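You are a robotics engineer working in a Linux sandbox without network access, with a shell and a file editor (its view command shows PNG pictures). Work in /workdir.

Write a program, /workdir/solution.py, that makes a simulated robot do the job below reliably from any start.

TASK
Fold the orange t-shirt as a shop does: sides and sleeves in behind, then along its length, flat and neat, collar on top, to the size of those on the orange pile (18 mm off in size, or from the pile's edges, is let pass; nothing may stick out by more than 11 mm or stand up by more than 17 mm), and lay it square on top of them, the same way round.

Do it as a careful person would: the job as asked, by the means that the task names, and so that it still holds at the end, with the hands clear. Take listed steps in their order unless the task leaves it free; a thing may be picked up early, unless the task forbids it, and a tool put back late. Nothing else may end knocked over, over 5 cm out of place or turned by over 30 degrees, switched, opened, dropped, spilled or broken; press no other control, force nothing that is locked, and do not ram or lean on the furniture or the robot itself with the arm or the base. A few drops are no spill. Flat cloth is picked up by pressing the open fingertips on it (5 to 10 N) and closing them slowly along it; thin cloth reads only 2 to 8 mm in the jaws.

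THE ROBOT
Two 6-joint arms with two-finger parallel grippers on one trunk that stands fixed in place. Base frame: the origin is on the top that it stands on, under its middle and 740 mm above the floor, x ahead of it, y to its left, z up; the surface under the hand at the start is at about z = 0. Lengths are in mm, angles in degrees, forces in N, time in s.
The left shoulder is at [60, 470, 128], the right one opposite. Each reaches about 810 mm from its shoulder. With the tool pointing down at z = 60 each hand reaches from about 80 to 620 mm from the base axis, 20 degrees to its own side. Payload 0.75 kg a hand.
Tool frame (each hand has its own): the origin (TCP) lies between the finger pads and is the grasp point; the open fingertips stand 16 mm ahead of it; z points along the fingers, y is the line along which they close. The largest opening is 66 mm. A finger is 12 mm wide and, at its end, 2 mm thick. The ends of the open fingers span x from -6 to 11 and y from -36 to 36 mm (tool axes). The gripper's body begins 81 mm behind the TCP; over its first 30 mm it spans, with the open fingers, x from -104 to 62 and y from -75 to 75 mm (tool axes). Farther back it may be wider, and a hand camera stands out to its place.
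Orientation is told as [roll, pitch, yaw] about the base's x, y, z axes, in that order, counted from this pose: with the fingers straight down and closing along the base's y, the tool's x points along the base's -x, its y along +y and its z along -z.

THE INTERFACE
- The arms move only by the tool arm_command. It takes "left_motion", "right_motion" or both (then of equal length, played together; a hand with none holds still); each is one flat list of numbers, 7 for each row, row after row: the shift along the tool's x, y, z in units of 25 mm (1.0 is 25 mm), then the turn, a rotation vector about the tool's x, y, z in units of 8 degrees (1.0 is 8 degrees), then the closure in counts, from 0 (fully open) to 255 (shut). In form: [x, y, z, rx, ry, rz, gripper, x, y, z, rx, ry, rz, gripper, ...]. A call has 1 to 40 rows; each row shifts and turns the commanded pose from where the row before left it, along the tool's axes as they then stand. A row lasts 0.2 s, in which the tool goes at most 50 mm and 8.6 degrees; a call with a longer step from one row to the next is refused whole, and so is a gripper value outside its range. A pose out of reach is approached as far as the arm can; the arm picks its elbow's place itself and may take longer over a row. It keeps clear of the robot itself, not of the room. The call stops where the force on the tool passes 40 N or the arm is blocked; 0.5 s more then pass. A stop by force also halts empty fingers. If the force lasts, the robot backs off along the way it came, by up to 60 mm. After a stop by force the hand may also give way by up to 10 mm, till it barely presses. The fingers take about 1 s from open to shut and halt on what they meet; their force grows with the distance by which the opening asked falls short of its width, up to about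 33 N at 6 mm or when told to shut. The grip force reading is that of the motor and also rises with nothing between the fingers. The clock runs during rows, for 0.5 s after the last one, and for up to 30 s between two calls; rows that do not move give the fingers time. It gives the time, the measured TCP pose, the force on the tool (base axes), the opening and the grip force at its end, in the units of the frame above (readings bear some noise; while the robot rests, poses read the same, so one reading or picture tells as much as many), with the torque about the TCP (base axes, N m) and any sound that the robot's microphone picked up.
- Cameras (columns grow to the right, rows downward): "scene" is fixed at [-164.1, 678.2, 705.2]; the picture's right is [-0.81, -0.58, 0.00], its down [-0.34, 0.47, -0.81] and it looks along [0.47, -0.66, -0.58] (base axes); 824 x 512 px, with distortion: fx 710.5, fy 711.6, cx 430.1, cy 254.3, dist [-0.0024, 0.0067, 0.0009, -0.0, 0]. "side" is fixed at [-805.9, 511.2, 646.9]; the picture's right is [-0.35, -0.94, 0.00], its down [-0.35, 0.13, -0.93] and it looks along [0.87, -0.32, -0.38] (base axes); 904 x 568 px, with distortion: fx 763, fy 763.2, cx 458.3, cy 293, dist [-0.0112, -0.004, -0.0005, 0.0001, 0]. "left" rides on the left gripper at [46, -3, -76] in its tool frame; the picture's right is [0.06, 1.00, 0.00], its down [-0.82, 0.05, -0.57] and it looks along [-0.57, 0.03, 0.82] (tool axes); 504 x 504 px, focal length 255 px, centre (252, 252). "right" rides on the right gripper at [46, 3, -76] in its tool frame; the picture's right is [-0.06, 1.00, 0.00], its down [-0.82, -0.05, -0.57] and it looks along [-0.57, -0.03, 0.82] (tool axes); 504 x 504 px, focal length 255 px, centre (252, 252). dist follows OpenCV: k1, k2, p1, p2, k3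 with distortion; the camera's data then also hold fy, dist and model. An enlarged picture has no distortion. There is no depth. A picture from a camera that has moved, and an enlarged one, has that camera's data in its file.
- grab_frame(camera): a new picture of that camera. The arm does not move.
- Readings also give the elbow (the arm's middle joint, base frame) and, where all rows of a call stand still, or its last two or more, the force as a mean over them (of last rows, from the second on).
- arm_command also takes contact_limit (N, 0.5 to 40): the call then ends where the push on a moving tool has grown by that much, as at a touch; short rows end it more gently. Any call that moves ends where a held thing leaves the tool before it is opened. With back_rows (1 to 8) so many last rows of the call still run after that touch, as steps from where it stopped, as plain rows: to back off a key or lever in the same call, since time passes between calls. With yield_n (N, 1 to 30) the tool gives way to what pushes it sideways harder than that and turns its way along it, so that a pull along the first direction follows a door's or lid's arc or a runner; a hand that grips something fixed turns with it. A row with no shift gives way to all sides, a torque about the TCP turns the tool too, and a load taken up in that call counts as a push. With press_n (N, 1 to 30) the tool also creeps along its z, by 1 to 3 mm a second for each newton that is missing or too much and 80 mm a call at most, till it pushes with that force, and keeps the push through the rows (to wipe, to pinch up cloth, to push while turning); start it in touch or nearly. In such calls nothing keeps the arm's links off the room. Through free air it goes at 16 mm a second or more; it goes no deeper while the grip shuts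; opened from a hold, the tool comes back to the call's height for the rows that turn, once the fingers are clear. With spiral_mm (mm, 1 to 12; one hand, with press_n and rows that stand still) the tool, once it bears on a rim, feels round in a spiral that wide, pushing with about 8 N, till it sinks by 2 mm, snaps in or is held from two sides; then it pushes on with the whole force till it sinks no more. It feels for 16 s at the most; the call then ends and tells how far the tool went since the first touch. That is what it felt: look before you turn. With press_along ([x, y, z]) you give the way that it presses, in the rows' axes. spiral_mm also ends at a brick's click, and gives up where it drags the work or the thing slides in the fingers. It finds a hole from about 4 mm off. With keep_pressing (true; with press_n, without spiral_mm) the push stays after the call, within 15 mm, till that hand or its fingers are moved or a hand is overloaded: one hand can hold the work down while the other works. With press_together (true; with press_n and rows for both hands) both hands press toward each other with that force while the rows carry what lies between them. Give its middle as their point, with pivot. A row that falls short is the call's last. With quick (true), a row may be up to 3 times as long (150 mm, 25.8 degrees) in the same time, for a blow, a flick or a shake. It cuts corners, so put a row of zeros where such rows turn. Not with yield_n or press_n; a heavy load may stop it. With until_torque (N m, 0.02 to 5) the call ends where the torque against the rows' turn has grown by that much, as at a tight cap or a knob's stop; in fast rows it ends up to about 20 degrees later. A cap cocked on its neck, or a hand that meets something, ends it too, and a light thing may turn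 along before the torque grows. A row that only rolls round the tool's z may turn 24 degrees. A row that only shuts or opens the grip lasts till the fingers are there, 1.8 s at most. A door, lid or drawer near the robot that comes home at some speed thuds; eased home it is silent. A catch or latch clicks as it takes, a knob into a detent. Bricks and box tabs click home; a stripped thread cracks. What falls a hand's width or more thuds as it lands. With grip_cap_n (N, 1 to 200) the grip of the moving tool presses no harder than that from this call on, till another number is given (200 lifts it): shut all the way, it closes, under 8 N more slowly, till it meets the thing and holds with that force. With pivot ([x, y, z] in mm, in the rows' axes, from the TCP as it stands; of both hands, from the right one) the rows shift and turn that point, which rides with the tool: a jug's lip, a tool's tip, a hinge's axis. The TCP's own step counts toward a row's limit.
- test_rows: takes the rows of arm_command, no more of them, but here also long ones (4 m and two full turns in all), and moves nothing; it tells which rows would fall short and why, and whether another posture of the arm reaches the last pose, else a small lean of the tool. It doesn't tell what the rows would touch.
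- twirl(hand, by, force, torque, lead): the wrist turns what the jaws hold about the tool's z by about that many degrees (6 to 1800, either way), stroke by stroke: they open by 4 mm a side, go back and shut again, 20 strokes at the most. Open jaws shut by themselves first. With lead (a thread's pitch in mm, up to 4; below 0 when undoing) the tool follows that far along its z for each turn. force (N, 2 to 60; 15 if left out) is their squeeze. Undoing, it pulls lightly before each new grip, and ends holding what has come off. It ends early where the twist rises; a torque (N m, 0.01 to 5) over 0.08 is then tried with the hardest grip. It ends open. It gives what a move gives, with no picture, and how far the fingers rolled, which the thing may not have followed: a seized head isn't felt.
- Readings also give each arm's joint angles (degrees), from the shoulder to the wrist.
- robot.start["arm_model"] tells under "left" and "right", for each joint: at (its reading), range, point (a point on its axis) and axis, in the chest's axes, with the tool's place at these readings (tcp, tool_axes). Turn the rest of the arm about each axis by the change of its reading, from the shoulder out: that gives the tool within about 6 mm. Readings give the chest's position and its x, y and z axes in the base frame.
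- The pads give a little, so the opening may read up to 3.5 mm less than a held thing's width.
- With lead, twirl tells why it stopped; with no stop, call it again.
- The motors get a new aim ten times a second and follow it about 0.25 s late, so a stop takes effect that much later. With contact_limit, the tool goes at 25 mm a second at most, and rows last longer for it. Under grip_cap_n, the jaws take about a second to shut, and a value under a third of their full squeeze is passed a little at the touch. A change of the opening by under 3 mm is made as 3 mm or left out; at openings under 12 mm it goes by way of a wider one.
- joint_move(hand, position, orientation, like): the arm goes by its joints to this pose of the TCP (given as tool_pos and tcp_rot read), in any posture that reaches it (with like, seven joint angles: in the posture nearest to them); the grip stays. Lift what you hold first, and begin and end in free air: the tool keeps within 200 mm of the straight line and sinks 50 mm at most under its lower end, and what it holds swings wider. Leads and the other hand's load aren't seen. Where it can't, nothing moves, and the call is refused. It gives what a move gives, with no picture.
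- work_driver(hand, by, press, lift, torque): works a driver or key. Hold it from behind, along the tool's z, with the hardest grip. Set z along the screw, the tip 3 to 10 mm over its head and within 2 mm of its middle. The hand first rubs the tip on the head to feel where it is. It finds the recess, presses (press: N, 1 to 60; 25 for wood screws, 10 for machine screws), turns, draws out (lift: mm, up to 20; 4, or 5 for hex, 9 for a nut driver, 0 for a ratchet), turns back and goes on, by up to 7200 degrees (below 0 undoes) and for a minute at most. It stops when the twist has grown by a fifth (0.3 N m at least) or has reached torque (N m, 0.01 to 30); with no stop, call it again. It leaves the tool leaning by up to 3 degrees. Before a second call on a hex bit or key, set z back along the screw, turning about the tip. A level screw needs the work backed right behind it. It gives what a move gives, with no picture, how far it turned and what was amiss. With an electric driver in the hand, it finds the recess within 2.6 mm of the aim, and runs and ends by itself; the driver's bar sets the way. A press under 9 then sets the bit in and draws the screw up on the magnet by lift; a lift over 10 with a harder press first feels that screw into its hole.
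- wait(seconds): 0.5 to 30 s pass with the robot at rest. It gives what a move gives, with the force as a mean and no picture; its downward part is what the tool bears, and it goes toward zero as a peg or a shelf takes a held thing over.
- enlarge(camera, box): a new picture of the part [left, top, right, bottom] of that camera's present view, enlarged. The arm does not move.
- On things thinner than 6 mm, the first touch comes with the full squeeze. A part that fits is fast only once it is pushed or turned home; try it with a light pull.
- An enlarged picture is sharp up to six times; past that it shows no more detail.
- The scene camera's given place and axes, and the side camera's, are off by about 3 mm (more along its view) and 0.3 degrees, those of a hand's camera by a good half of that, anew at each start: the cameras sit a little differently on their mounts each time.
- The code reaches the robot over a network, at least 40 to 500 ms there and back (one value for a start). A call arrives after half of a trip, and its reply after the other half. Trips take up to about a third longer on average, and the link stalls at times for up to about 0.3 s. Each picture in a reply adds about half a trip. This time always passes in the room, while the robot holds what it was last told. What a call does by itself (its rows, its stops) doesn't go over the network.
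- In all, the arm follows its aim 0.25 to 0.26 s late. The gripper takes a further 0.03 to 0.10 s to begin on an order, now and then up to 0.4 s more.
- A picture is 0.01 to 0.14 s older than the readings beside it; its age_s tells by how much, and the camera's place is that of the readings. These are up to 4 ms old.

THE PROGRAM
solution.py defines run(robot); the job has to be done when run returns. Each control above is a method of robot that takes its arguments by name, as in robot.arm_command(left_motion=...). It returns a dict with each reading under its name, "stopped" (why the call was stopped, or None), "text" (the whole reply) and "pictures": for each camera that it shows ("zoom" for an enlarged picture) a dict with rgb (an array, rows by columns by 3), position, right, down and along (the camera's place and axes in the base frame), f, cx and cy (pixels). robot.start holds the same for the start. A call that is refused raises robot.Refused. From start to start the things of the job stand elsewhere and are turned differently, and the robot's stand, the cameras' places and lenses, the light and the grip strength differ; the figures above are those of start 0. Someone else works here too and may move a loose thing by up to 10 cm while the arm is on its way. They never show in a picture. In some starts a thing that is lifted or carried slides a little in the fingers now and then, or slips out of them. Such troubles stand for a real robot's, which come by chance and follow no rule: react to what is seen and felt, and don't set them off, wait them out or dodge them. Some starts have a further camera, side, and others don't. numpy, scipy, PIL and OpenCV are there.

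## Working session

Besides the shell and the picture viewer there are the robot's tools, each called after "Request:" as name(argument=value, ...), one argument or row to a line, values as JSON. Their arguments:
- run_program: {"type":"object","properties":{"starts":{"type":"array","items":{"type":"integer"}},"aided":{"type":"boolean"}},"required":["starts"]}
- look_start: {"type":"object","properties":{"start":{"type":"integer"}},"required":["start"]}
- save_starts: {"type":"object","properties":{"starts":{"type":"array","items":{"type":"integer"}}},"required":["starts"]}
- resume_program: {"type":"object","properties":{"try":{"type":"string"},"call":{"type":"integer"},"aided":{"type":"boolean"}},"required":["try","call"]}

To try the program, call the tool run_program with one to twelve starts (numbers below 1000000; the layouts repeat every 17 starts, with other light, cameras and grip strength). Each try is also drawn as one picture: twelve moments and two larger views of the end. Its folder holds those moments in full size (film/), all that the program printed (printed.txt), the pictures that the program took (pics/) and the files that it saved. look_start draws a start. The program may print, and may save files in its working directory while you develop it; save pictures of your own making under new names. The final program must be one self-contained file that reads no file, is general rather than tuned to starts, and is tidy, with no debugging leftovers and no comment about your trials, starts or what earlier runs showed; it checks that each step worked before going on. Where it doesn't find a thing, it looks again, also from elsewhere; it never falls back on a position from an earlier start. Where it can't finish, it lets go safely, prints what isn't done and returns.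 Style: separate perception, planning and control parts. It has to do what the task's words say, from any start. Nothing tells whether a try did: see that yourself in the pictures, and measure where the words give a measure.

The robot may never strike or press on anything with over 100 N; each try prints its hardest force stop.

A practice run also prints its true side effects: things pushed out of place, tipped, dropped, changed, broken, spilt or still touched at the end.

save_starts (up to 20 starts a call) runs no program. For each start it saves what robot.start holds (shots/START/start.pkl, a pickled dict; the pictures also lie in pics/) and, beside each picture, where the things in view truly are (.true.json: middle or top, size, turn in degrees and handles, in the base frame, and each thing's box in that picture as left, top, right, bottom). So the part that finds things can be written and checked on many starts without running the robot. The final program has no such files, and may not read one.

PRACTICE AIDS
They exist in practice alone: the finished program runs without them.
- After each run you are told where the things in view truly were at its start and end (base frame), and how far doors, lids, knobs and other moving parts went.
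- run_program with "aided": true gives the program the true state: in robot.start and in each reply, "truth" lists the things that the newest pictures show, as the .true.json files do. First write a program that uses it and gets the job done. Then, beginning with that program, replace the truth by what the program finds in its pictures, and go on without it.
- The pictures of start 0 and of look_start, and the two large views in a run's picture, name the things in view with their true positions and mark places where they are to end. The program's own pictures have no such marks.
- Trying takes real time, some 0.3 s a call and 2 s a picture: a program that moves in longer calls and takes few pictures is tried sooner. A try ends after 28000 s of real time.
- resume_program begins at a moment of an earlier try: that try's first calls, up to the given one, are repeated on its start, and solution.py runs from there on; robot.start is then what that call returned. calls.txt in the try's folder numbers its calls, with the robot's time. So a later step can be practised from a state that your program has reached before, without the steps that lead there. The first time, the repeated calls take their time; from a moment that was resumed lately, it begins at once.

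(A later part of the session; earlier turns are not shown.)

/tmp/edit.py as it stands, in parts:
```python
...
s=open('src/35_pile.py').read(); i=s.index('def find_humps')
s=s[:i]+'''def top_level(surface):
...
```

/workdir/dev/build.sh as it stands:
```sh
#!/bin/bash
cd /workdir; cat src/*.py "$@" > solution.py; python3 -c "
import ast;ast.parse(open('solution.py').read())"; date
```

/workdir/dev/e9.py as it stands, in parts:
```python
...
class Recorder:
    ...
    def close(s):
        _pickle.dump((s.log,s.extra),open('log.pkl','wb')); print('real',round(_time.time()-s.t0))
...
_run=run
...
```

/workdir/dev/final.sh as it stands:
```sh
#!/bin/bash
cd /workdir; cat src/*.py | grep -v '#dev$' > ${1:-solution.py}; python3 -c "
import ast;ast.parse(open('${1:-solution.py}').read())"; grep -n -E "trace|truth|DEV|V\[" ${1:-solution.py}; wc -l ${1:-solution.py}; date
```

```bash
cd /workdir; sed -n 1,60p src/80_job.py; sed -n 240,440p src/80_job.py
```

```text
# =============================================================================
# The job
# =============================================================================

WHOLE_TABLE = at_height(np.mgrid[-20:800:80, -600:601:80].reshape(2, -1).T, 0.0)
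TIME_LIMIT, TIME_FOR_AN_ATTEMPT = 2200.0, 400.0      # s
MOST_TROUBLES = 20
MOST_SPREADING_COST, MOST_FOLDING_COST = 135.0, 80.0


class Job:
    """The steps of the job, each checked before the next."""

    def __init__(self, robot):
        self.rig = Rig(robot)
        self.hands = Handler(self.rig)
        self.reach = Reach()
        self.random = np.random.default_rng(1)
        self.table = self.site = self.top = None
        self.pile = self.mark = None         # where the pile is now, and the print that shows on top of it
        self.found = None                    # the same when the pile was first seen
        self.home = None                     # where the pile is to end, once it has been slid
        self.loaded = False                  # whether the shirt has been laid on the pile
        self.missed = []                     # places where a pinch caught nothing
        self.shaken = None                   # the frame in which the shirt was shaken out, while it lies so
        self.troubles = 0
        self.leniency = 1.0                  # by which the limits for a good fold widen as folds are rejected
        self.margin = 3.0                    # by which the folded shirt is to keep within the task's limits

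    def may_go_on(self, time_needed=0.0):
        return self.rig.reading["time_s"] + time_needed < TIME_LIMIT and self.troubles < MOST_TROUBLES

    def plan_site(self):
        self.site = Site(self.table, self.pile, self.home or self.pile, self.reach)

    # ----- looking -----

    def survey(self):
        """Calibrate, and find the table, the pile and the shirt."""
        rig, used, views = self.rig, {hand: [] for hand in HANDS}, []
        fixed = [View(name, picture, rig.calibration) for name, picture in rig.robot.start["pictures"].items() if name not in HANDS]
        for _ in range(3):
            views += self.hands.look_at(WHOLE_TABLE, used, 3)
            cloth = cloth_in_view(views)[0]
            if len(cloth) < 100:
                continue
            close = self.hands.look_at(spots_around(cloth, 25.0, 30.0, 35.0), used, 3)
            views += close
            agreement = calibrate(rig.calibration, views[-14:] + fixed)
            trace("calib", 100 * agreement); rig.robot.extra['cal'] = rig.calibration.values  #dev
            self.found = find_pile(views[-12:]) if agreement > 0.5 else None
            if self.found:
                self.pile, self.mark = self.found
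                self.table, self.top = find_table(views), TopView(close, pile=self.pile)
                trace("pile", self.pile.centre, bearing(self.pile.ahead), self.pile.local(self.mark.centre), self.mark.height); rig.robot.extra['pile'] = vars(self.pile); truth()  #dev
                return
        raise Trouble("the shirt and the pile were not found")

                trace("lay", self.tag, hand, grasp.points, goal.centre, bearing(goal.ahead), grasp.face_up, grasp.more_leeway, grasp.more_depth)  #dev
                self.hands.lay(paths, grasp.hold, goal)
                tried.append(grasp)
                self.inspect(goal.point(*np.vstack([PATTERN.points[::10], 0.5 * PATTERN.points[::20]]).T))
                return grasp.outcome(goal)
        return None

    # ----- folding -----

    def fold_first_side(self, flat):
        """Fold one side of the flat shirt in behind; returns the strip to expect and that side, or None if the arms can't."""
        site, options = self.site, []
        for grasp, hand in itertools.product([side_grasp(self.top, flat, side) for side in (1, -1)], HANDS):
            cost = site.grasp_cost(grasp, hand) + self.doubt(grasp.points)
            if cost < MOST_FOLDING_COST:
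                goal, laying = site.for_first_fold(grasp.hold, hand)
                tucking = site.tucking_cost(grasp.hold, hand)[site.placements.distance(flat).argmin()] + IMPOSSIBLE * (not site.suits_waist(flat))
                options += [(cost + laying, grasp, hand, goal), (cost + tucking, grasp, hand, flat)]
        trace("first options", [(round(min(o[0], 999)), int(o[1].hold.way[1]), o[2][0], o[3] is flat) for o in options])  #dev
        for cost, grasp, hand, goal in sorted(options, key=lambda option: option[0])[:3]:
            paths = (plan_tuck if goal is flat else plan_lay_in_frame)(grasp, hand, goal, self.pile) if cost < MOST_FOLDING_COST else None
            if paths:
                trace("first", goal is flat, hand, grasp.hold.way[1], grasp.points, goal.centre, bearing(goal.ahead)); self.tag = "first"  #dev
                self.hands.lay(paths, grasp.hold, goal, firmly=True)
                self.inspect(goal.point(*PATTERN.points[::10].T), 6.0)
                return goal, int(grasp.hold.way[1])
        return None

    def fold_second_side(self, strip, done):
        """Fold the other side in behind, to suit the first, and again if it sticks out; returns the strip, or None if it is amiss."""
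        for _ in range(3):
            halves = ((measure_half_folded(self.top, strip, side, self.leniency), side) for side in (done, -done))
            strip, done = next((half for half in halves if half[0]), (None, done))
            if strip is None:
                return None
            grasp = side_grasp(self.top, strip, -done)
            hands = sorted(HANDS, key=lambda hand: self.site.grasp_cost(grasp, hand))
            paths = plan_tuck(grasp, hands[0], strip, self.pile) or plan_tuck(grasp, hands[1], strip, self.pile)
            if paths is None:
                return None
            try:
                trace("second", hands[0], grasp.points, strip.centre, bearing(strip.ahead)); self.tag = "strip"  #dev
                self.hands.lay(paths, grasp.hold, strip)
            except Trouble as trouble:
                self.recover(trouble, strip.point(*PATTERN.points[::10].T))
                continue
            self.inspect(strip.covering(), 9.0)
            finished = measure_strip(self.top, strip, self.leniency)
            if finished:
                return finished
        return None

    def make_strip(self, spoilt):
        """Spread the shirt, from scratch if it is spoilt, and fold both its sides in behind; returns the strip that is left."""
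        tried, laid = [], None
        while self.may_go_on():
            try:
                seen = Sighting(self.top, laid) if self.top.shows_cloth() and not spoilt else None
                trace("seen", *(["collar" * bool(seen.collar), "hem" * bool(seen.hem), seen.hem and seen.hem.width, "up" * seen.face_up, "flat" * bool(seen.flat)] if seen else []))  #dev
                folded = seen and seen.flat and self.fold_first_side(seen.flat)
                if folded:
                    spoilt = True
                    strip = self.fold_second_side(*folded)
                    if strip:
                        return strip
                    print("Spreading the shirt anew, since a side fold came out amiss.")
                    self.leniency += 0.1
                laid = self.lay_out(seen, tried) if seen and not spoilt else None
                if laid is None:
                    self.shake_out()
                    spoilt, tried = False, []
            except Trouble as trouble:
                laid = None
                self.recover(trouble, self.top.places())
        raise Trouble("the shirt could not be spread and folded")

    # ----- stacking -----

    def stack(self, strip):
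        """Fold the strip along its length as it is laid on the pile."""
        while strip and self.troubles < MOST_TROUBLES:
            grasp = waist_grasp(self.top, strip)
            paths = plan_stacking(grasp, self.site.on_left, strip, self.pile, self.home)
            if paths is None:
                raise Trouble("the hands can't carry the shirt to the pile")
            try:
                trace("stack", grasp.points, strip.centre, bearing(strip.ahead), self.pile.centre, bearing(self.pile.ahead))  #dev
                self.hands.lay(paths, BY_WAIST, self.pile)
                self.loaded, self.top, self.mark = True, TopView([]), replace(self.mark, height=LOADED_HEIGHT)
                return
            except Trouble as trouble:
                self.recover(trouble, strip.covering())
                strip = measure_strip(self.top, strip, self.leniency)
        raise Trouble("the shirt came undone on its way to the pile")

    def pat_humps(self, views):
        """Press down the humps that these views show on the folded shirt; returns whether there were any."""
        surface = top_surface(views, self.pile)
        humps = find_humps(surface, min(top_level(surface), LOADED_HEIGHT + 7.0) + 9.0)
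        for summit, running in humps:
            place = self.pile.point(*np.clip(self.pile.local(summit), 26.0 - PILE_SIZE / 2, PILE_SIZE / 2 - 26.0))
            pat = Pinch(at_height(place, PILE_HEIGHT + 12.0), running, 90.0)
            hand = min(HANDS, key=lambda hand: pat.cost(hand, self.pile))
            trace("pat", self.pile.local(summit), summit[2])  #dev
            try:
                self.hands.pat(hand, fingertip_pose(pat.point, *pat.posture(hand, self.pile)))
            except Trouble:
                self.hands.put_down()
        return bool(humps)

    def smooth_packet(self, rounds, looks):
        """Pat the folded shirt flat, in so many rounds at the most; returns pictures of it as it then lies."""
        views = self.hands.look_round(self.pile, looks)
        DEV_packet(self, views, 'stacked')  #dev
        for _ in range(rounds):
            if not self.pat_humps(views):
                break
            views = self.hands.look_round(self.pile, looks)
            DEV_packet(self, views, 'patted')  #dev
        return views

    def check_stacking(self):
        """Smooth the shirt that has been laid on the pile and check it, twice if it seems amiss; raises Trouble if it is."""
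        for looks in (3, 5):
            views = self.smooth_packet(1, looks)
            mark = find_print(views, self.pile.centre, LOADED_HEIGHT)
            self.mark = replace(mark, ahead=self.pile.ahead) if mark else self.mark
            fault = packet_fault(views, mark, self.pile, self.margin)
            trace("packet", len(views), fault, *([self.pile.local(mark.centre), mark.offset_from(self.pile)[1], mark.height] if mark else []))  #dev
            if fault is None:
                return
        raise Trouble(fault)

    def return_pile(self):
        """Slide the pile, with the shirt on it, back to its place, and smooth the shirt; raises Trouble if that has spoilt it."""
        if self.pile.offset_from(self.home)[0] > NEAR_ENOUGH and not self.slide_pile(self.home):
            raise Trouble("the shirt isn't seen on the pile")
        for rounds, looks in ((2, 3), (1, 5)):
            views = self.smooth_packet(rounds, looks)
            fault = shape_fault(views, self.pile, OFF_SIZE + 5.0 - self.margin, STANDING_UP - self.margin)
            if np.median(overhangs(views, self.pile, PILE_HEIGHT + 6.0), 1).max() > OFF_SIZE + 4.0:
                fault = "the shirt has slid on the pile"
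            if fault is None:
                return
        raise Trouble(fault)

    def attempt(self, again):
        """Fold the shirt and lay it on the pile; returns what went wrong, or None."""
        try:
            if again and not self.loaded:
                self.inspect(spots_around([MIDDLE], 250.0))
            self.make_room()
            strip = self.make_strip(spoilt=again)
            self.fetch_pile(strip)
            self.stack(strip)
            self.check_stacking()
            self.return_pile()
        except Trouble as trouble:
            trace("failed", trouble)  #dev
            self.troubles += 1
            self.hands.put_down()
            return str(trouble)
        return None

    def run(self):
        """Do the job; returns what is left undone."""
        self.survey()
        fault = self.attempt(again=False)
        while fault and self.may_go_on(TIME_FOR_AN_ATTEMPT):
            print("Folding the shirt anew, since %s." % fault)
            self.margin = max(self.margin - 1.0, 1.0)
            fault = self.attempt(again=True)
        if not self.pile_is_home():
            self.slide_pile(self.home)
        self.rig.travel({hand: parked(hand) for hand in HANDS})
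        return [words for words in (fault, None if self.pile_is_home() else "the pile isn't back in its place") if words]


def run(robot):
    job = Job(robot)
    try:
        undone = job.run()
    except Trouble as trouble:
        job.hands.put_down()
        undone = [str(trouble)]
    print("Not done: %s." % "; ".join(undone) if undone else "The shirt lies folded on the pile.")
```

```bash
cd /workdir; cat > /tmp/v.py <<'EOF'

class OutOfRealTime(Exception): pass
_plain_getattr=Recorder.__getattr__
def _capped(s,name):
    if _time.time()-s.t0>3880: raise OutOfRealTime('cut off by the real-time cap')
    return _plain_getattr(s,name)
Recorder.__getattr__=_capped
def run(robot):
    global trace, truth
    rec=Recorder(robot); trace=rec.note
    def truth(): pass
    try: _run(rec)
    finally: rec.close()
EOF
grep -n "except Exception\|except:" src/*.py; dev/final.sh /tmp/final_candidate.py; python3 -m pyflakes /tmp/final_candidate.py 2>&1 | head; dev/build.sh dev/e9.py /tmp/v.py; python3 -c "
import solution; print(solution.TIME_LIMIT, solution.Recorder.__getattr__)"; grep -n "shape_fault\|packet_fault" solution.py; grep -n "truth()" src/*.py | wc -l; grep -n "DEV_" src/*.py
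```

```text
2595 /tmp/final_candidate.py
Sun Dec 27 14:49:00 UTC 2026
python3.13: No module named pyflakes
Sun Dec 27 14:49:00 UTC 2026
2200.0 <function _capped at 0x7f4917af9bc0>
1033:def shape_fault(views, pile, oversize, rise):
1044:def packet_fault(views, mark, pile, margin):
1058:    return shape_fault(views, pile, OFF_SIZE - margin, STANDING_UP)
2576:            fault = packet_fault(views, mark, self.pile, self.margin)
2588:            fault = shape_fault(views, self.pile, OFF_SIZE + 5.0 - self.margin, STANDING_UP - self.margin)
3
src/80_job.py:100:        DEV_inspected(self, len(views), z)  #dev
src/80_job.py:353:        DEV_packet(self, views, 'stacked')  #dev
src/80_job.py:358:            DEV_packet(self, views, 'patted')  #dev
```

Request:
run_program(
  starts=[200,201,202,203,204,205,206,207,208,209,210,211],
  aided=false,
)

```text
start 200: the program crashed; ended at 453 s after 185 calls; force stops 0; side effects: camp tee is still touched; picture: runs/031_start200/film.png
truly, at the start (base frame, mm): orange t-shirt middle [262.0, 89.0, 30.0], its own corners (two of the hem, then the upper outer ends) [[184.0, 107.0, 2.0], [252.0, 60.0, 4.0], [254.0, 3.0, 1.0], [203.0, 176.0, 1.0]], the middle of its top edge [362.0, 69.0, 9.0], 18% lying open; folded orange t-shirt middle [179.0, -212.0, 31.0], turned -94.0 degrees; folded orange t-shirt middle [188.0, -224.0, 10.0], turned -97.0 degrees
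truly, at the end (base frame, mm): orange t-shirt middle [200.0, -199.0, 60.0], its own corners (two of the hem, then the upper outer ends) [[277.0, -148.0, 49.0], [295.0, -256.0, 57.0], [273.0, -200.0, 60.0], [236.0, -181.0, 47.0]], the middle of its top edge [321.0, -206.0, 43.0], 25% lying open; folded orange t-shirt middle [207.0, -200.0, 31.0], turned -93.0 degrees; folded orange t-shirt middle [204.0, -205.0, 10.0], turned -96.0 degrees
Trying again, since the right hand holds no cloth.
real 3951
Traceback (most recent call last):
  File "solution.py", line 2697, in run
    try: _run(rec)
         ~~~~^^^^^
  File "solution.py", line 2630, in run
    undone = job.run()
  File "solution.py", line 2616, in run
    fault = self.attempt(again=False)
  File "solution.py", line 2603, in attempt
    self.stack(strip)
    ~~~~~~~~~~^^^^^^^
  File "solution.py", line 2536, in stack
    self.hands.lay(paths, BY_WAIST, self.pile)
    ~~~~~~~~~~~~~~^^^^^^^^^^^^^^^^^^^^^^^^^^^^
  File "solution.py", line 2164, in lay
    self.rig.shift({hand: self.aim_error(hand, (path.tcp[-1], path.axes[-1])) for hand, path in paths.items()}, speed=10.0, rest=1)
    ~~~~~~~~~~~~~~^^^^^^^^^^^^^^^^^^^^^^^^^^^^^^^^^^^^^^^^^^^^^^^^^^^^^^^^^^^^^^^^^^^^^^^^^^^^^^^^^^^^^^^^^^^^^^^^^^^^^^^^^^^^^^^^^
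  File "solution.py", line 2037, in shift
    self.follow(paths, **options)
    ~~~~~~~~~~~^^^^^^^^^^^^^^^^^^
  File "solution.py", line 1993, in follow
    index = index[self.send(rows, **options, **({"quick": True} if longest > 0.995 else {})):]
                  ~~~~~~~~~^^^^^^^^^^^^^^^^^^^^^^^^^^^^^^^^^^^^^^^^^^^^^^^^^^^^^^^^^^^^^^^^^
  File "solution.py", line 1960, in send
    self.reading = self.robot.arm_command(**motions, **options)
                   ^^^^^^^^^^^^^^^^^^^^^^
  File "solution.py", line 2690, in _capped
    if _time.time()-s.t0>3880: raise OutOfRealTime('cut off by the real-time cap')
                               ^^^^^^^^^^^^^^^^^^^^^^^^^^^^^^^^^^^^^^^^^^^^^^^^^^^
<run_path>.OutOfRealTime: cut off by the real-time cap

start 201: the program crashed; ended at 448 s after 183 calls; force stops 0; side effects: camp tee is still touched; picture: runs/031_start201/film.png
truly, at the start (base frame, mm): orange t-shirt middle [196.0, 163.0, 30.0], its own corners (two of the hem, then the upper outer ends) [[256.0, 110.0, 2.0], [219.0, 183.0, 4.0], [245.0, 234.0, 1.0], [205.0, 58.0, 1.0]], the middle of its top edge [118.0, 229.0, 9.0], 18% lying open; folded orange t-shirt middle [513.0, 423.0, 31.0], turned 24.0 degrees; folded orange t-shirt middle [514.0, 433.0, 10.0], turned 21.0 degrees
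truly, at the end (base frame, mm): orange t-shirt middle [225.0, 23.0, 5.0], its own corners (two of the hem, then the upper outer ends) [[252.0, -250.0, 2.0], [426.0, -156.0, 2.0], [368.0, 242.0, 7.0], [218.0, 132.0, 1.0]], the middle of its top edge [106.0, 210.0, 2.0], 73% lying open; folded orange t-shirt middle [513.0, 423.0, 31.0], turned 24.0 degrees; folded orange t-shirt middle [514.0, 433.0, 10.0], turned 21.0 degrees
Spreading the shirt anew, since a side fold came out amiss.
real 3925
Traceback (most recent call last):
  File "solution.py", line 2697, in run
    try: _run(rec)
         ~~~~^^^^^
  File "solution.py", line 2630, in run
    undone = job.run()
  File "solution.py", line 2616, in run
    fault = self.attempt(again=False)
  File "solution.py", line 2601, in attempt
    strip = self.make_strip(spoilt=again)
  File "solution.py", line 2511, in make_strip
    strip = self.fold_second_side(*folded)
  File "solution.py", line 2491, in fold_second_side
    self.hands.lay(paths, grasp.hold, strip)
    ~~~~~~~~~~~~~~^^^^^^^^^^^^^^^^^^^^^^^^^^
  File "solution.py", line 2162, in lay
    self.carry(paths, hold.speed)
    ~~~~~~~~~~^^^^^^^^^^^^^^^^^^^
  File "solution.py", line 2153, in carry
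    self.rig.follow(paths, speed=speed)
    ~~~~~~~~~~~~~~~^^^^^^^^^^^^^^^^^^^^
  File "solution.py", line 1993, in follow
    index = index[self.send(rows, **options, **({"quick": True} if longest > 0.995 else {})):]
                  ~~~~~~~~~^^^^^^^^^^^^^^^^^^^^^^^^^^^^^^^^^^^^^^^^^^^^^^^^^^^^^^^^^^^^^^^^^
  File "solution.py", line 1960, in send
    self.reading = self.robot.arm_command(**motions, **options)
                   ^^^^^^^^^^^^^^^^^^^^^^
  File "solution.py", line 2690, in _capped
    if _time.time()-s.t0>3880: raise OutOfRealTime('cut off by the real-time cap')
                               ^^^^^^^^^^^^^^^^^^^^^^^^^^^^^^^^^^^^^^^^^^^^^^^^^^^
<run_path>.OutOfRealTime: cut off by the real-time cap

start 202: the program ran to its end; ended at 385 s after 197 calls; force stops 0; side effects: none; picture: runs/031_start202/film.png
truly, at the start (base frame, mm): orange t-shirt middle [322.0, -68.0, 30.0], its own corners (two of the hem, then the upper outer ends) [[243.0, -57.0, 2.0], [315.0, -98.0, 4.0], [321.0, -155.0, 1.0], [257.0, 14.0, 1.0]], the middle of its top edge [424.0, -81.0, 9.0], 18% lying open; folded orange t-shirt middle [304.0, -410.0, 31.0], turned -69.0 degrees; folded orange t-shirt middle [317.0, -409.0, 10.0], turned -72.0 degrees
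truly, at the end (base frame, mm): orange t-shirt middle [301.0, -409.0, 57.0], its own corners (two of the hem, then the upper outer ends) [[392.0, -356.0, 54.0], [396.0, -430.0, 45.0], [359.0, -370.0, 68.0], [330.0, -428.0, 54.0]], the middle of its top edge [397.0, -370.0, 43.0], 25% lying open; folded orange t-shirt middle [316.0, -402.0, 31.0], turned -69.0 degrees; folded orange t-shirt middle [328.0, -402.0, 10.0], turned -72.0 degrees
The shirt lies folded on the pile.
real 2768

start 203: the program crashed; ended at 388 s after 146 calls; force stops 0; side effects: camp pile was pushed out of place; camp tee is still touched; picture: runs/031_start203/film.png
truly, at the start (base frame, mm): orange t-shirt middle [151.0, 93.0, 30.0], its own corners (two of the hem, then the upper outer ends) [[180.0, 18.0, 2.0], [180.0, 101.0, 4.0], [227.0, 134.0, 1.0], [112.0, -4.0, 1.0]], the middle of its top edge [112.0, 188.0, 9.0], 18% lying open; folded orange t-shirt middle [491.0, 360.0, 31.0], turned 52.0 degrees; folded orange t-shirt middle [482.0, 371.0, 10.0], turned 50.0 degrees
truly, at the end (base frame, mm): orange t-shirt middle [388.0, 106.0, 5.0], its own corners (two of the hem, then the upper outer ends) [[456.0, -181.0, 1.0], [673.0, 89.0, 12.0], [464.0, 341.0, 3.0], [195.0, 25.0, 1.0]], the middle of its top edge [217.0, 244.0, 2.0], 91% lying open
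real 3911
Traceback (most recent call last):
  File "solution.py", line 2697, in run
    try: _run(rec)
         ~~~~^^^^^
  File "solution.py", line 2630, in run
    undone = job.run()
  File "solution.py", line 2616, in run
    fault = self.attempt(again=False)
  File "solution.py", line 2601, in attempt
    strip = self.make_strip(spoilt=again)
  File "solution.py", line 2516, in make_strip
    laid = self.lay_out(seen, tried) if seen and not spoilt else None
           ~~~~~~~~~~~~^^^^^^^^^^^^^
  File "solution.py", line 2450, in lay_out
    self.hands.lay(paths, grasp.hold, goal)
    ~~~~~~~~~~~~~~^^^^^^^^^^^^^^^^^^^^^^^^^
  File "solution.py", line 2166, in lay
    self.let_go(list(paths), hold.touch.release, hold.touch.stroke * hold.way @ frame.axes())
    ~~~~~~~~~~~^^^^^^^^^^^^^^^^^^^^^^^^^^^^^^^^^^^^^^^^^^^^^^^^^^^^^^^^^^^^^^^^^^^^^^^^^^^^^^
  File "solution.py", line 2170, in let_go
    self.rig.fingers({hand: closure_for(opening) for hand in hands}, rows=3)
    ~~~~~~~~~~~~~~~~^^^^^^^^^^^^^^^^^^^^^^^^^^^^^^^^^^^^^^^^^^^^^^^^^^^^^^^^
  File "solution.py", line 2045, in fingers
    if self.send(ramps) < rows:
       ~~~~~~~~~^^^^^^^
  File "solution.py", line 1960, in send
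    self.reading = self.robot.arm_command(**motions, **options)
                   ^^^^^^^^^^^^^^^^^^^^^^
  File "solution.py", line 2690, in _capped
    if _time.time()-s.t0>3880: raise OutOfRealTime('cut off by the real-time cap')
                               ^^^^^^^^^^^^^^^^^^^^^^^^^^^^^^^^^^^^^^^^^^^^^^^^^^^
<run_path>.OutOfRealTime: cut off by the real-time cap

start 204: the program crashed; ended at 452 s after 243 calls; force stops 0; side effects: camp tee is still touched; picture: runs/031_start204/film.png
truly, at the start (base frame, mm): orange t-shirt middle [161.0, 112.0, 30.0], its own corners (two of the hem, then the upper outer ends) [[84.0, 135.0, 2.0], [149.0, 83.0, 4.0], [147.0, 26.0, 1.0], [109.0, 203.0, 1.0]], the middle of its top edge [260.0, 84.0, 9.0], 18% lying open; folded orange t-shirt middle [115.0, -216.0, 31.0], turned -113.0 degrees; folded orange t-shirt middle [121.0, -223.0, 10.0], turned -116.0 degrees
truly, at the end (base frame, mm): orange t-shirt middle [366.0, -40.0, 9.0], its own corners (two of the hem, then the upper outer ends) [[262.0, 48.0, 1.0], [448.0, 240.0, 3.0], [157.0, 55.0, 7.0], [436.0, -253.0, 2.0]], the middle of its top edge [284.0, -204.0, 6.0], 60% lying open; folded orange t-shirt middle [389.0, -409.0, 31.0], turned -118.0 degrees; folded orange t-shirt middle [368.0, -401.0, 10.0], turned -120.0 degrees
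Folding the shirt anew, since the folded shirt is too large.
real 3882
Traceback (most recent call last):
  File "solution.py", line 2697, in run
    try: _run(rec)
         ~~~~^^^^^
  File "solution.py", line 2630, in run
    undone = job.run()
  File "solution.py", line 2620, in run
    fault = self.attempt(again=True)
  File "solution.py", line 2601, in attempt
    strip = self.make_strip(spoilt=again)
  File "solution.py", line 2518, in make_strip
    self.shake_out()
    ~~~~~~~~~~~~~~^^
  File "solution.py", line 2433, in shake_out
    self.hands.let_go(HANDS)
    ~~~~~~~~~~~~~~~~~^^^^^^^
  File "solution.py", line 2170, in let_go
    self.rig.fingers({hand: closure_for(opening) for hand in hands}, rows=3)
    ~~~~~~~~~~~~~~~~^^^^^^^^^^^^^^^^^^^^^^^^^^^^^^^^^^^^^^^^^^^^^^^^^^^^^^^^
  File "solution.py", line 2045, in fingers
    if self.send(ramps) < rows:
       ~~~~~~~~~^^^^^^^
  File "solution.py", line 1960, in send
    self.reading = self.robot.arm_command(**motions, **options)
                   ^^^^^^^^^^^^^^^^^^^^^^
  File "solution.py", line 2690, in _capped
    if _time.time()-s.t0>3880: raise OutOfRealTime('cut off by the real-time cap')
                               ^^^^^^^^^^^^^^^^^^^^^^^^^^^^^^^^^^^^^^^^^^^^^^^^^^^
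<run_path>.OutOfRealTime: cut off by the real-time cap

start 205: the program crashed; ended at 432 s after 204 calls; force stops 0; side effects: camp pile was pushed out of place; picture: runs/031_start205/film.png
truly, at the start (base frame, mm): orange t-shirt middle [164.0, 128.0, 30.0], its own corners (two of the hem, then the upper outer ends) [[195.0, 53.0, 2.0], [194.0, 136.0, 4.0], [240.0, 170.0, 1.0], [126.0, 30.0, 1.0]], the middle of its top edge [124.0, 222.0, 9.0], 18% lying open; folded orange t-shirt middle [524.0, 236.0, 31.0], turned 59.0 degrees; folded orange t-shirt middle [513.0, 244.0, 10.0], turned 56.0 degrees
truly, at the end (base frame, mm): orange t-shirt middle [527.0, 120.0, 58.0], its own corners (two of the hem, then the upper outer ends) [[433.0, 154.0, 57.0], [483.0, 215.0, 56.0], [506.0, 175.0, 59.0], [465.0, 171.0, 56.0]], the middle of its top edge [432.0, 205.0, 42.0], 27% lying open; folded orange t-shirt middle [526.0, 128.0, 31.0], turned 60.0 degrees; folded orange t-shirt middle [514.0, 139.0, 10.0], turned 57.0 degrees
real 3893
Traceback (most recent call last):
  File "solution.py", line 2697, in run
    try: _run(rec)
         ~~~~^^^^^
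  File "solution.py", line 2630, in run
    undone = job.run()
  File "solution.py", line 2616, in run
    fault = self.attempt(again=False)
  File "solution.py", line 2604, in attempt
    self.check_stacking()
    ~~~~~~~~~~~~~~~~~~~^^
  File "solution.py", line 2573, in check_stacking
    views = self.smooth_packet(1, looks)
  File "solution.py", line 2564, in smooth_packet
    if not self.pat_humps(views):
           ~~~~~~~~~~~~~~^^^^^^^
  File "solution.py", line 2554, in pat_humps
    self.hands.pat(hand, fingertip_pose(pat.point, *pat.posture(hand, self.pile)))
    ~~~~~~~~~~~~~~^^^^^^^^^^^^^^^^^^^^^^^^^^^^^^^^^^^^^^^^^^^^^^^^^^^^^^^^^^^^^^^^
  File "solution.py", line 2110, in pat
    self.press({hand: pose}, 30.0, 11.0, hover=46.0, aiming=0.0)
    ~~~~~~~~~~^^^^^^^^^^^^^^^^^^^^^^^^^^^^^^^^^^^^^^^^^^^^^^^^^^
  File "solution.py", line 2096, in press
    rig.travel(goals, closure={hand: closure_for(opening) for hand in poses})
    ~~~~~~~~~~^^^^^^^^^^^^^^^^^^^^^^^^^^^^^^^^^^^^^^^^^^^^^^^^^^^^^^^^^^^^^^^
  File "solution.py", line 2016, in travel
    self.follow({hand: paths[hand] for hand in hands}, speed=70.0, turning=16.0, closure=closure, rest=rest)
    ~~~~~~~~~~~^^^^^^^^^^^^^^^^^^^^^^^^^^^^^^^^^^^^^^^^^^^^^^^^^^^^^^^^^^^^^^^^^^^^^^^^^^^^^^^^^^^^^^^^^^^^^
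  File "solution.py", line 1993, in follow
    index = index[self.send(rows, **options, **({"quick": True} if longest > 0.995 else {})):]
                  ~~~~~~~~~^^^^^^^^^^^^^^^^^^^^^^^^^^^^^^^^^^^^^^^^^^^^^^^^^^^^^^^^^^^^^^^^^
  File "solution.py", line 1960, in send
    self.reading = self.robot.arm_command(**motions, **options)
                   ^^^^^^^^^^^^^^^^^^^^^^
  File "solution.py", line 2690, in _capped
    if _time.time()-s.t0>3880: raise OutOfRealTime('cut off by the real-time cap')
                               ^^^^^^^^^^^^^^^^^^^^^^^^^^^^^^^^^^^^^^^^^^^^^^^^^^^
<run_path>.OutOfRealTime: cut off by the real-time cap

start 206: the program ran to its end; ended at 515 s after 277 calls; force stops 0; side effects: none; picture: runs/031_start206/film.png
truly, at the start (base frame, mm): orange t-shirt middle [209.0, 102.0, 30.0], its own corners (two of the hem, then the upper outer ends) [[133.0, 128.0, 2.0], [196.0, 74.0, 4.0], [191.0, 18.0, 1.0], [161.0, 195.0, 1.0]], the middle of its top edge [306.0, 70.0, 9.0], 18% lying open; folded orange t-shirt middle [143.0, -210.0, 31.0], turned -64.0 degrees; folded orange t-shirt middle [156.0, -212.0, 10.0], turned -67.0 degrees
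truly, at the end (base frame, mm): orange t-shirt middle [167.0, -220.0, 54.0], its own corners (two of the hem, then the upper outer ends) [[239.0, -148.0, 51.0], [297.0, -215.0, 59.0], [254.0, -223.0, 52.0], [204.0, -214.0, 60.0]], the middle of its top edge [268.0, -158.0, 45.0], 27% lying open; folded orange t-shirt middle [178.0, -215.0, 31.0], turned -60.0 degrees; folded orange t-shirt middle [190.0, -216.0, 10.0], turned -62.0 degrees
Trying again, since the left hand holds no cloth.
Trying again, since the right hand holds no cloth.
The shirt lies folded on the pile.
real 3876

start 207: the program crashed; ended at 438 s after 219 calls; force stops 0; side effects: camp pile was pushed out of place; picture: runs/031_start207/film.png
truly, at the start (base frame, mm): orange t-shirt middle [203.0, 219.0, 30.0], its own corners (two of the hem, then the upper outer ends) [[262.0, 165.0, 2.0], [226.0, 240.0, 4.0], [253.0, 290.0, 1.0], [211.0, 115.0, 1.0]], the middle of its top edge [126.0, 287.0, 9.0], 17% lying open; folded orange t-shirt middle [499.0, 359.0, 31.0], turned 63.0 degrees; folded orange t-shirt middle [488.0, 367.0, 10.0], turned 61.0 degrees
truly, at the end (base frame, mm): orange t-shirt middle [513.0, 136.0, 57.0], its own corners (two of the hem, then the upper outer ends) [[421.0, 135.0, 49.0], [433.0, 212.0, 54.0], [469.0, 166.0, 56.0], [474.0, 128.0, 52.0]], the middle of its top edge [407.0, 190.0, 43.0], 26% lying open; folded orange t-shirt middle [502.0, 141.0, 31.0], turned 66.0 degrees; folded orange t-shirt middle [496.0, 145.0, 10.0], turned 63.0 degrees
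Trying again, since the left hand holds no cloth.
real 3881
Traceback (most recent call last):
  File "solution.py", line 2697, in run
    try: _run(rec)
         ~~~~^^^^^
  File "solution.py", line 2630, in run
    undone = job.run()
  File "solution.py", line 2616, in run
    fault = self.attempt(again=False)
  File "solution.py", line 2604, in attempt
    self.check_stacking()
    ~~~~~~~~~~~~~~~~~~~^^
  File "solution.py", line 2573, in check_stacking
    views = self.smooth_packet(1, looks)
  File "solution.py", line 2566, in smooth_packet
    views = self.hands.look_round(self.pile, looks)
  File "solution.py", line 2077, in look_round
    return self.look_at(at_height(places, PILE_HEIGHT), {hand: [] for hand in HANDS}, looks, unit(at_height(outward, 0.6)))
           ~~~~~~~~~~~~^^^^^^^^^^^^^^^^^^^^^^^^^^^^^^^^^^^^^^^^^^^^^^^^^^^^^^^^^^^^^^^^^^^^^^^^^^^^^^^^^^^^^^^^^^^^^^^^^^^^
  File "solution.py", line 2069, in look_at
    views += [rig.look(hand) for hand in hands]
              ~~~~~~~~^^^^^^
  File "solution.py", line 1949, in look
    return View(camera, self.robot.grab_frame(camera=camera)["pictures"][camera], self.calibration)
                        ^^^^^^^^^^^^^^^^^^^^^
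  File "solution.py", line 2690, in _capped
    if _time.time()-s.t0>3880: raise OutOfRealTime('cut off by the real-time cap')
                               ^^^^^^^^^^^^^^^^^^^^^^^^^^^^^^^^^^^^^^^^^^^^^^^^^^^
<run_path>.OutOfRealTime: cut off by the real-time cap

start 208: the program crashed; ended at 487 s after 186 calls; force stops 0; side effects: camp pile was pushed out of place; camp tee is still touched; picture: runs/031_start208/film.png
truly, at the start (base frame, mm): orange t-shirt middle [194.0, 106.0, 30.0], its own corners (two of the hem, then the upper outer ends) [[259.0, 60.0, 2.0], [214.0, 129.0, 4.0], [235.0, 182.0, 1.0], [214.0, 3.0, 1.0]], the middle of its top edge [110.0, 164.0, 9.0], 18% lying open; folded orange t-shirt middle [416.0, 351.0, 31.0], turned 32.0 degrees; folded orange t-shirt middle [420.0, 367.0, 10.0], turned 30.0 degrees
truly, at the end (base frame, mm): orange t-shirt middle [489.0, 74.0, 59.0], its own corners (two of the hem, then the upper outer ends) [[425.0, 132.0, 52.0], [468.0, 204.0, 48.0], [428.0, 95.0, 84.0], [474.0, 112.0, 48.0]], the middle of its top edge [430.0, 157.0, 43.0], 23% lying open; folded orange t-shirt middle [487.0, 80.0, 31.0], turned 32.0 degrees; folded orange t-shirt middle [493.0, 92.0, 10.0], turned 30.0 degrees
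real 3974
Traceback (most recent call last):
  File "solution.py", line 2697, in run
    try: _run(rec)
         ~~~~^^^^^
  File "solution.py", line 2630, in run
    undone = job.run()
  File "solution.py", line 2616, in run
    fault = self.attempt(again=False)
  File "solution.py", line 2603, in attempt
    self.stack(strip)
    ~~~~~~~~~~^^^^^^^
  File "solution.py", line 2536, in stack
    self.hands.lay(paths, BY_WAIST, self.pile)
    ~~~~~~~~~~~~~~^^^^^^^^^^^^^^^^^^^^^^^^^^^^
  File "solution.py", line 2166, in lay
    self.let_go(list(paths), hold.touch.release, hold.touch.stroke * hold.way @ frame.axes())
    ~~~~~~~~~~~^^^^^^^^^^^^^^^^^^^^^^^^^^^^^^^^^^^^^^^^^^^^^^^^^^^^^^^^^^^^^^^^^^^^^^^^^^^^^^
  File "solution.py", line 2177, in let_go
    self.rig.follow(paths, speed=25.0)
    ~~~~~~~~~~~~~~~^^^^^^^^^^^^^^^^^^^
  File "solution.py", line 1993, in follow
    index = index[self.send(rows, **options, **({"quick": True} if longest > 0.995 else {})):]
                  ~~~~~~~~~^^^^^^^^^^^^^^^^^^^^^^^^^^^^^^^^^^^^^^^^^^^^^^^^^^^^^^^^^^^^^^^^^
  File "solution.py", line 1960, in send
    self.reading = self.robot.arm_command(**motions, **options)
                   ^^^^^^^^^^^^^^^^^^^^^^
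  File "solution.py", line 2690, in _capped
    if _time.time()-s.t0>3880: raise OutOfRealTime('cut off by the real-time cap')
                               ^^^^^^^^^^^^^^^^^^^^^^^^^^^^^^^^^^^^^^^^^^^^^^^^^^^
<run_path>.OutOfRealTime: cut off by the real-time cap

start 209: the program ran to its end; ended at 457 s after 211 calls; force stops 0; side effects: none; picture: runs/031_start209/film.png
truly, at the start (base frame, mm): orange t-shirt middle [213.0, -14.0, 30.0], its own corners (two of the hem, then the upper outer ends) [[285.0, -49.0, 2.0], [229.0, 12.0, 4.0], [241.0, 68.0, 1.0], [250.0, -112.0, 1.0]], the middle of its top edge [120.0, 30.0, 9.0], 18% lying open; folded orange t-shirt middle [273.0, 269.0, 31.0], turned 102.0 degrees; folded orange t-shirt middle [260.0, 267.0, 10.0], turned 99.0 degrees
truly, at the end (base frame, mm): orange t-shirt middle [294.0, 262.0, 56.0], its own corners (two of the hem, then the upper outer ends) [[222.0, 213.0, 43.0], [177.0, 306.0, 51.0], [228.0, 264.0, 46.0], [274.0, 241.0, 68.0]], the middle of its top edge [180.0, 250.0, 43.0], 26% lying open; folded orange t-shirt middle [290.0, 260.0, 31.0], turned 101.0 degrees; folded orange t-shirt middle [276.0, 258.0, 10.0], turned 99.0 degrees
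The shirt lies folded on the pile.
real 3249

start 210: the program crashed; ended at 407 s after 168 calls; force stops 0; side effects: camp tee is still touched; picture: runs/031_start210/film.png
truly, at the start (base frame, mm): orange t-shirt middle [170.0, 101.0, 30.0], its own corners (two of the hem, then the upper outer ends) [[188.0, 23.0, 2.0], [200.0, 105.0, 4.0], [251.0, 131.0, 1.0], [117.0, 10.0, 1.0]], the middle of its top edge [145.0, 200.0, 9.0], 18% lying open; folded orange t-shirt middle [504.0, 395.0, 31.0], turned 66.0 degrees; folded orange t-shirt middle [494.0, 404.0, 10.0], turned 64.0 degrees
truly, at the end (base frame, mm): orange t-shirt middle [249.0, -3.0, 11.0], its own corners (two of the hem, then the upper outer ends) [[348.0, -242.0, 2.0], [400.0, -201.0, 2.0], [239.0, 136.0, 1.0], [188.0, 99.0, 14.0]], the middle of its top edge [153.0, 190.0, 2.0], 50% lying open; folded orange t-shirt middle [504.0, 395.0, 31.0], turned 66.0 degrees; folded orange t-shirt middle [494.0, 404.0, 10.0], turned 64.0 degrees
real 3924
Traceback (most recent call last):
  File "solution.py", line 2697, in run
    try: _run(rec)
         ~~~~^^^^^
  File "solution.py", line 2630, in run
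    undone = job.run()
  File "solution.py", line 2616, in run
    fault = self.attempt(again=False)
  File "solution.py", line 2601, in attempt
    strip = self.make_strip(spoilt=again)
  File "solution.py", line 2511, in make_strip
    strip = self.fold_second_side(*folded)
  File "solution.py", line 2491, in fold_second_side
    self.hands.lay(paths, grasp.hold, strip)
    ~~~~~~~~~~~~~~^^^^^^^^^^^^^^^^^^^^^^^^^^
  File "solution.py", line 2164, in lay
    self.rig.shift({hand: self.aim_error(hand, (path.tcp[-1], path.axes[-1])) for hand, path in paths.items()}, speed=10.0, rest=1)
    ~~~~~~~~~~~~~~^^^^^^^^^^^^^^^^^^^^^^^^^^^^^^^^^^^^^^^^^^^^^^^^^^^^^^^^^^^^^^^^^^^^^^^^^^^^^^^^^^^^^^^^^^^^^^^^^^^^^^^^^^^^^^^^^
  File "solution.py", line 2037, in shift
    self.follow(paths, **options)
    ~~~~~~~~~~~^^^^^^^^^^^^^^^^^^
  File "solution.py", line 1993, in follow
    index = index[self.send(rows, **options, **({"quick": True} if longest > 0.995 else {})):]
                  ~~~~~~~~~^^^^^^^^^^^^^^^^^^^^^^^^^^^^^^^^^^^^^^^^^^^^^^^^^^^^^^^^^^^^^^^^^
  File "solution.py", line 1960, in send
    self.reading = self.robot.arm_command(**motions, **options)
                   ^^^^^^^^^^^^^^^^^^^^^^
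  File "solution.py", line 2690, in _capped
    if _time.time()-s.t0>3880: raise OutOfRealTime('cut off by the real-time cap')
                               ^^^^^^^^^^^^^^^^^^^^^^^^^^^^^^^^^^^^^^^^^^^^^^^^^^^
<run_path>.OutOfRealTime: cut off by the real-time cap

start 211: the program crashed; ended at 433 s after 201 calls; force stops 0; side effects: camp pile was pushed out of place; camp tee is still touched; picture: runs/031_start211/film.png
truly, at the start (base frame, mm): orange t-shirt middle [188.0, 71.0, 30.0], its own corners (two of the hem, then the upper outer ends) [[267.0, 61.0, 2.0], [195.0, 101.0, 4.0], [188.0, 158.0, 1.0], [254.0, -10.0, 1.0]], the middle of its top edge [86.0, 83.0, 9.0], 18% lying open; folded orange t-shirt middle [340.0, 419.0, 31.0], turned 63.0 degrees; folded orange t-shirt middle [335.0, 425.0, 10.0], turned 61.0 degrees
truly, at the end (base frame, mm): orange t-shirt middle [458.0, 111.0, 57.0], its own corners (two of the hem, then the upper outer ends) [[358.0, 140.0, 55.0], [366.0, 206.0, 51.0], [443.0, 169.0, 50.0], [442.0, 134.0, 58.0]], the middle of its top edge [353.0, 160.0, 50.0], 26% lying open; folded orange t-shirt middle [460.0, 113.0, 31.0], turned 62.0 degrees; folded orange t-shirt middle [454.0, 120.0, 10.0], turned 60.0 degrees
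real 4018
Traceback (most recent call last):
  File "solution.py", line 2697, in run
    try: _run(rec)
         ~~~~^^^^^
  File "solution.py", line 2630, in run
    undone = job.run()
  File "solution.py", line 2616, in run
    fault = self.attempt(again=False)
  File "solution.py", line 2603, in attempt
    self.stack(strip)
    ~~~~~~~~~~^^^^^^^
  File "solution.py", line 2536, in stack
    self.hands.lay(paths, BY_WAIST, self.pile)
    ~~~~~~~~~~~~~~^^^^^^^^^^^^^^^^^^^^^^^^^^^^
  File "solution.py", line 2166, in lay
    self.let_go(list(paths), hold.touch.release, hold.touch.stroke * hold.way @ frame.axes())
    ~~~~~~~~~~~^^^^^^^^^^^^^^^^^^^^^^^^^^^^^^^^^^^^^^^^^^^^^^^^^^^^^^^^^^^^^^^^^^^^^^^^^^^^^^
  File "solution.py", line 2177, in let_go
    self.rig.follow(paths, speed=25.0)
    ~~~~~~~~~~~~~~~^^^^^^^^^^^^^^^^^^^
  File "solution.py", line 1993, in follow
    index = index[self.send(rows, **options, **({"quick": True} if longest > 0.995 else {})):]
                  ~~~~~~~~~^^^^^^^^^^^^^^^^^^^^^^^^^^^^^^^^^^^^^^^^^^^^^^^^^^^^^^^^^^^^^^^^^
  File "solution.py", line 1960, in send
    self.reading = self.robot.arm_command(**motions, **options)
                   ^^^^^^^^^^^^^^^^^^^^^^
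  File "solution.py", line 2690, in _capped
    if _time.time()-s.t0>3880: raise OutOfRealTime('cut off by the real-time cap')
                               ^^^^^^^^^^^^^^^^^^^^^^^^^^^^^^^^^^^^^^^^^^^^^^^^^^^
<run_path>.OutOfRealTime: cut off by the real-time cap
```

```bash
cd /workdir; cp solution.py dev/solution_031_dev.py; dev/final.sh; for s in 200 201 202 203 204 205 206 207 208 209 210 211; do echo "== $s"; grep -E "^# (settled|half|strip|packet|failed|first (True|False)|pat|trouble|recover)" runs/031_start$s/trace.txt | cut -c1-190; done
```

```text
2595 solution.py
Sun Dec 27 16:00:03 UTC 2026
== 200
# trouble the right hand holds no cloth
# first False right 1.0 [[506.4, -7.0, 0.0], [93.8, 124.7, 0.0]] [402.0, 80.0] -52.5
# settled right 3.7 left 2.4
# half 95.7 -1.1 -232.0 230.0
# strip [194.2, 194.1] [-7.6, 1.0]
== 201
# first False left 1.0 [[483.8, 94.3, 0.0], [59.7, 122.0, 0.0]] [194.0, 0.0] 112.5
# settled left 3.2 right 3.6
# half 103.9 6.6 -232.0 225.0
# half 198.9 14.3 -207.0 243.0
# first False left 1.0 [[137.1, 133.8, 0.0], [503.9, -56.1, 0.0]] [194.0, 0.0] 112.5
# settled left 6.8 right 6.1
# half 99.7 -0.8 -230.0 230.0
== 202
# first False left 1.0 [[510.6, 66.7, 0.0], [99.3, -48.0, 0.0]] [242.0, 80.0] 60.0
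# settled left 3.1 right 3.4
# half 102.4 -1.3 -237.0 225.0
# strip [197.7, 179.0] [-4.2, -14.1]
# pat [-40.0, -20.5] 85.5
# pat [16.0, -26.5] 82.5
# pat [-58.0, 21.5] 81.0
# packet 6 None [-4.4, 0.8] -3.0 71.6
== 203
== 204
# first False right 1.0 [[517.4, 83.7, 0.0], [91.1, 27.0, 0.0]] [402.0, 80.0] -52.5
# settled right 3.0 left 7.3
# half 101.0 -2.0 -229.0 230.0
# strip [199.2, 193.7] [-2.7, 0.6]
# pat [22.0, -32.5] 85.5
# pat [-94.0, -44.5] 81.0
# pat [-2.0, 9.5] 79.5
# packet 6 the folded shirt is too large [1.0, 9.9] -27.1 68.2
# packet 10 the folded shirt is too large [1.1, 10.1] -23.4 68.4
# failed the folded shirt is too large
== 205
# first False left 1.0 [[502.0, 151.3, 0.0], [83.8, 81.4, 0.0]] [242.0, -16.0] 112.5
# settled left 6.6 right 7.3
# half 101.0 0.6 -241.0 228.0
# strip [193.9, 197.2] [-8.0, 4.1]
# pat [36.0, -6.5] 85.5
# pat [46.0, 37.5] 81.0
== 206
# trouble the left hand holds no cloth
# trouble the right hand holds no cloth
# first False left 1.0 [[499.5, 45.2, 0.0], [97.9, -59.1, 0.0]] [274.0, 64.0] 52.5
# settled left 3.6 right 2.5
# half 108.4 0.4 -243.0 222.0
# strip [203.4, 192.7] [1.6, -0.4]
# pat [24.0, 81.5] 85.5
# pat [42.0, -4.5] 82.5
# pat [-30.0, 75.5] 81.0
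# packet 6 None [0.9, 2.4] 24.6 66.9
# pat [74.0, -48.5] 75.0
# pat [-56.0, 73.5] 78.0
== 207
# trouble the left hand holds no cloth
# first False left 1.0 [[499.1, 112.4, 0.0], [75.5, 131.5, 0.0]] [210.0, 16.0] 112.5
# settled left 3.1 right 2.6
# half 102.6 0.4 -242.0 225.0
# strip [199.1, 190.6] [-2.8, -2.5]
# pat [16.0, 35.5] 96.0
# pat [56.0, 9.5] 84.0
# pat [14.0, -10.5] 78.0
== 208
# first False left 1.0 [[493.6, 128.0, 0.0], [79.6, 77.6, 0.0]] [242.0, -32.0] 112.5
# settled left 3.2 right 7.1
# half 104.3 -0.0 -240.0 225.0
# strip [197.7, 183.6] [-4.1, -9.5]
# half 89.9 -1.0 -242.0 155.0
# strip [184.0, 186.2] [-17.8, -6.9]
== 209
# first False right 1.0 [[155.7, -73.2, 0.0], [534.4, 91.6, 0.0]] [338.0, -144.0] -127.5
# settled right 3.3 left 4.4
# half 99.5 -0.4 -228.0 227.0
# strip [205.0, 182.7] [3.2, -10.4]
# pat [2.0, 15.5] 90.0
# pat [44.0, -2.5] 85.5
# pat [-32.0, 45.5] 82.5
# packet 6 None [5.1, -3.3] 15.7 71.9
# pat [-108.0, -20.5] 82.5
# pat [-10.0, 3.5] 79.5
== 210
# first False left 1.0 [[523.4, 124.1, 0.0], [95.1, 75.8, 0.0]] [258.0, -16.0] 120.0
# settled left 3.1 right 2.9
# half 98.7 0.0 -241.0 228.0
== 211
# first False left 1.0 [[160.0, 17.9, 0.0], [553.9, -112.6, 0.0]] [274.0, -128.0] 127.5
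# settled left 3.4 right 2.5
# half 102.1 -1.6 -232.0 228.0
# strip [194.1, 185.6] [-7.7, -7.5]
```

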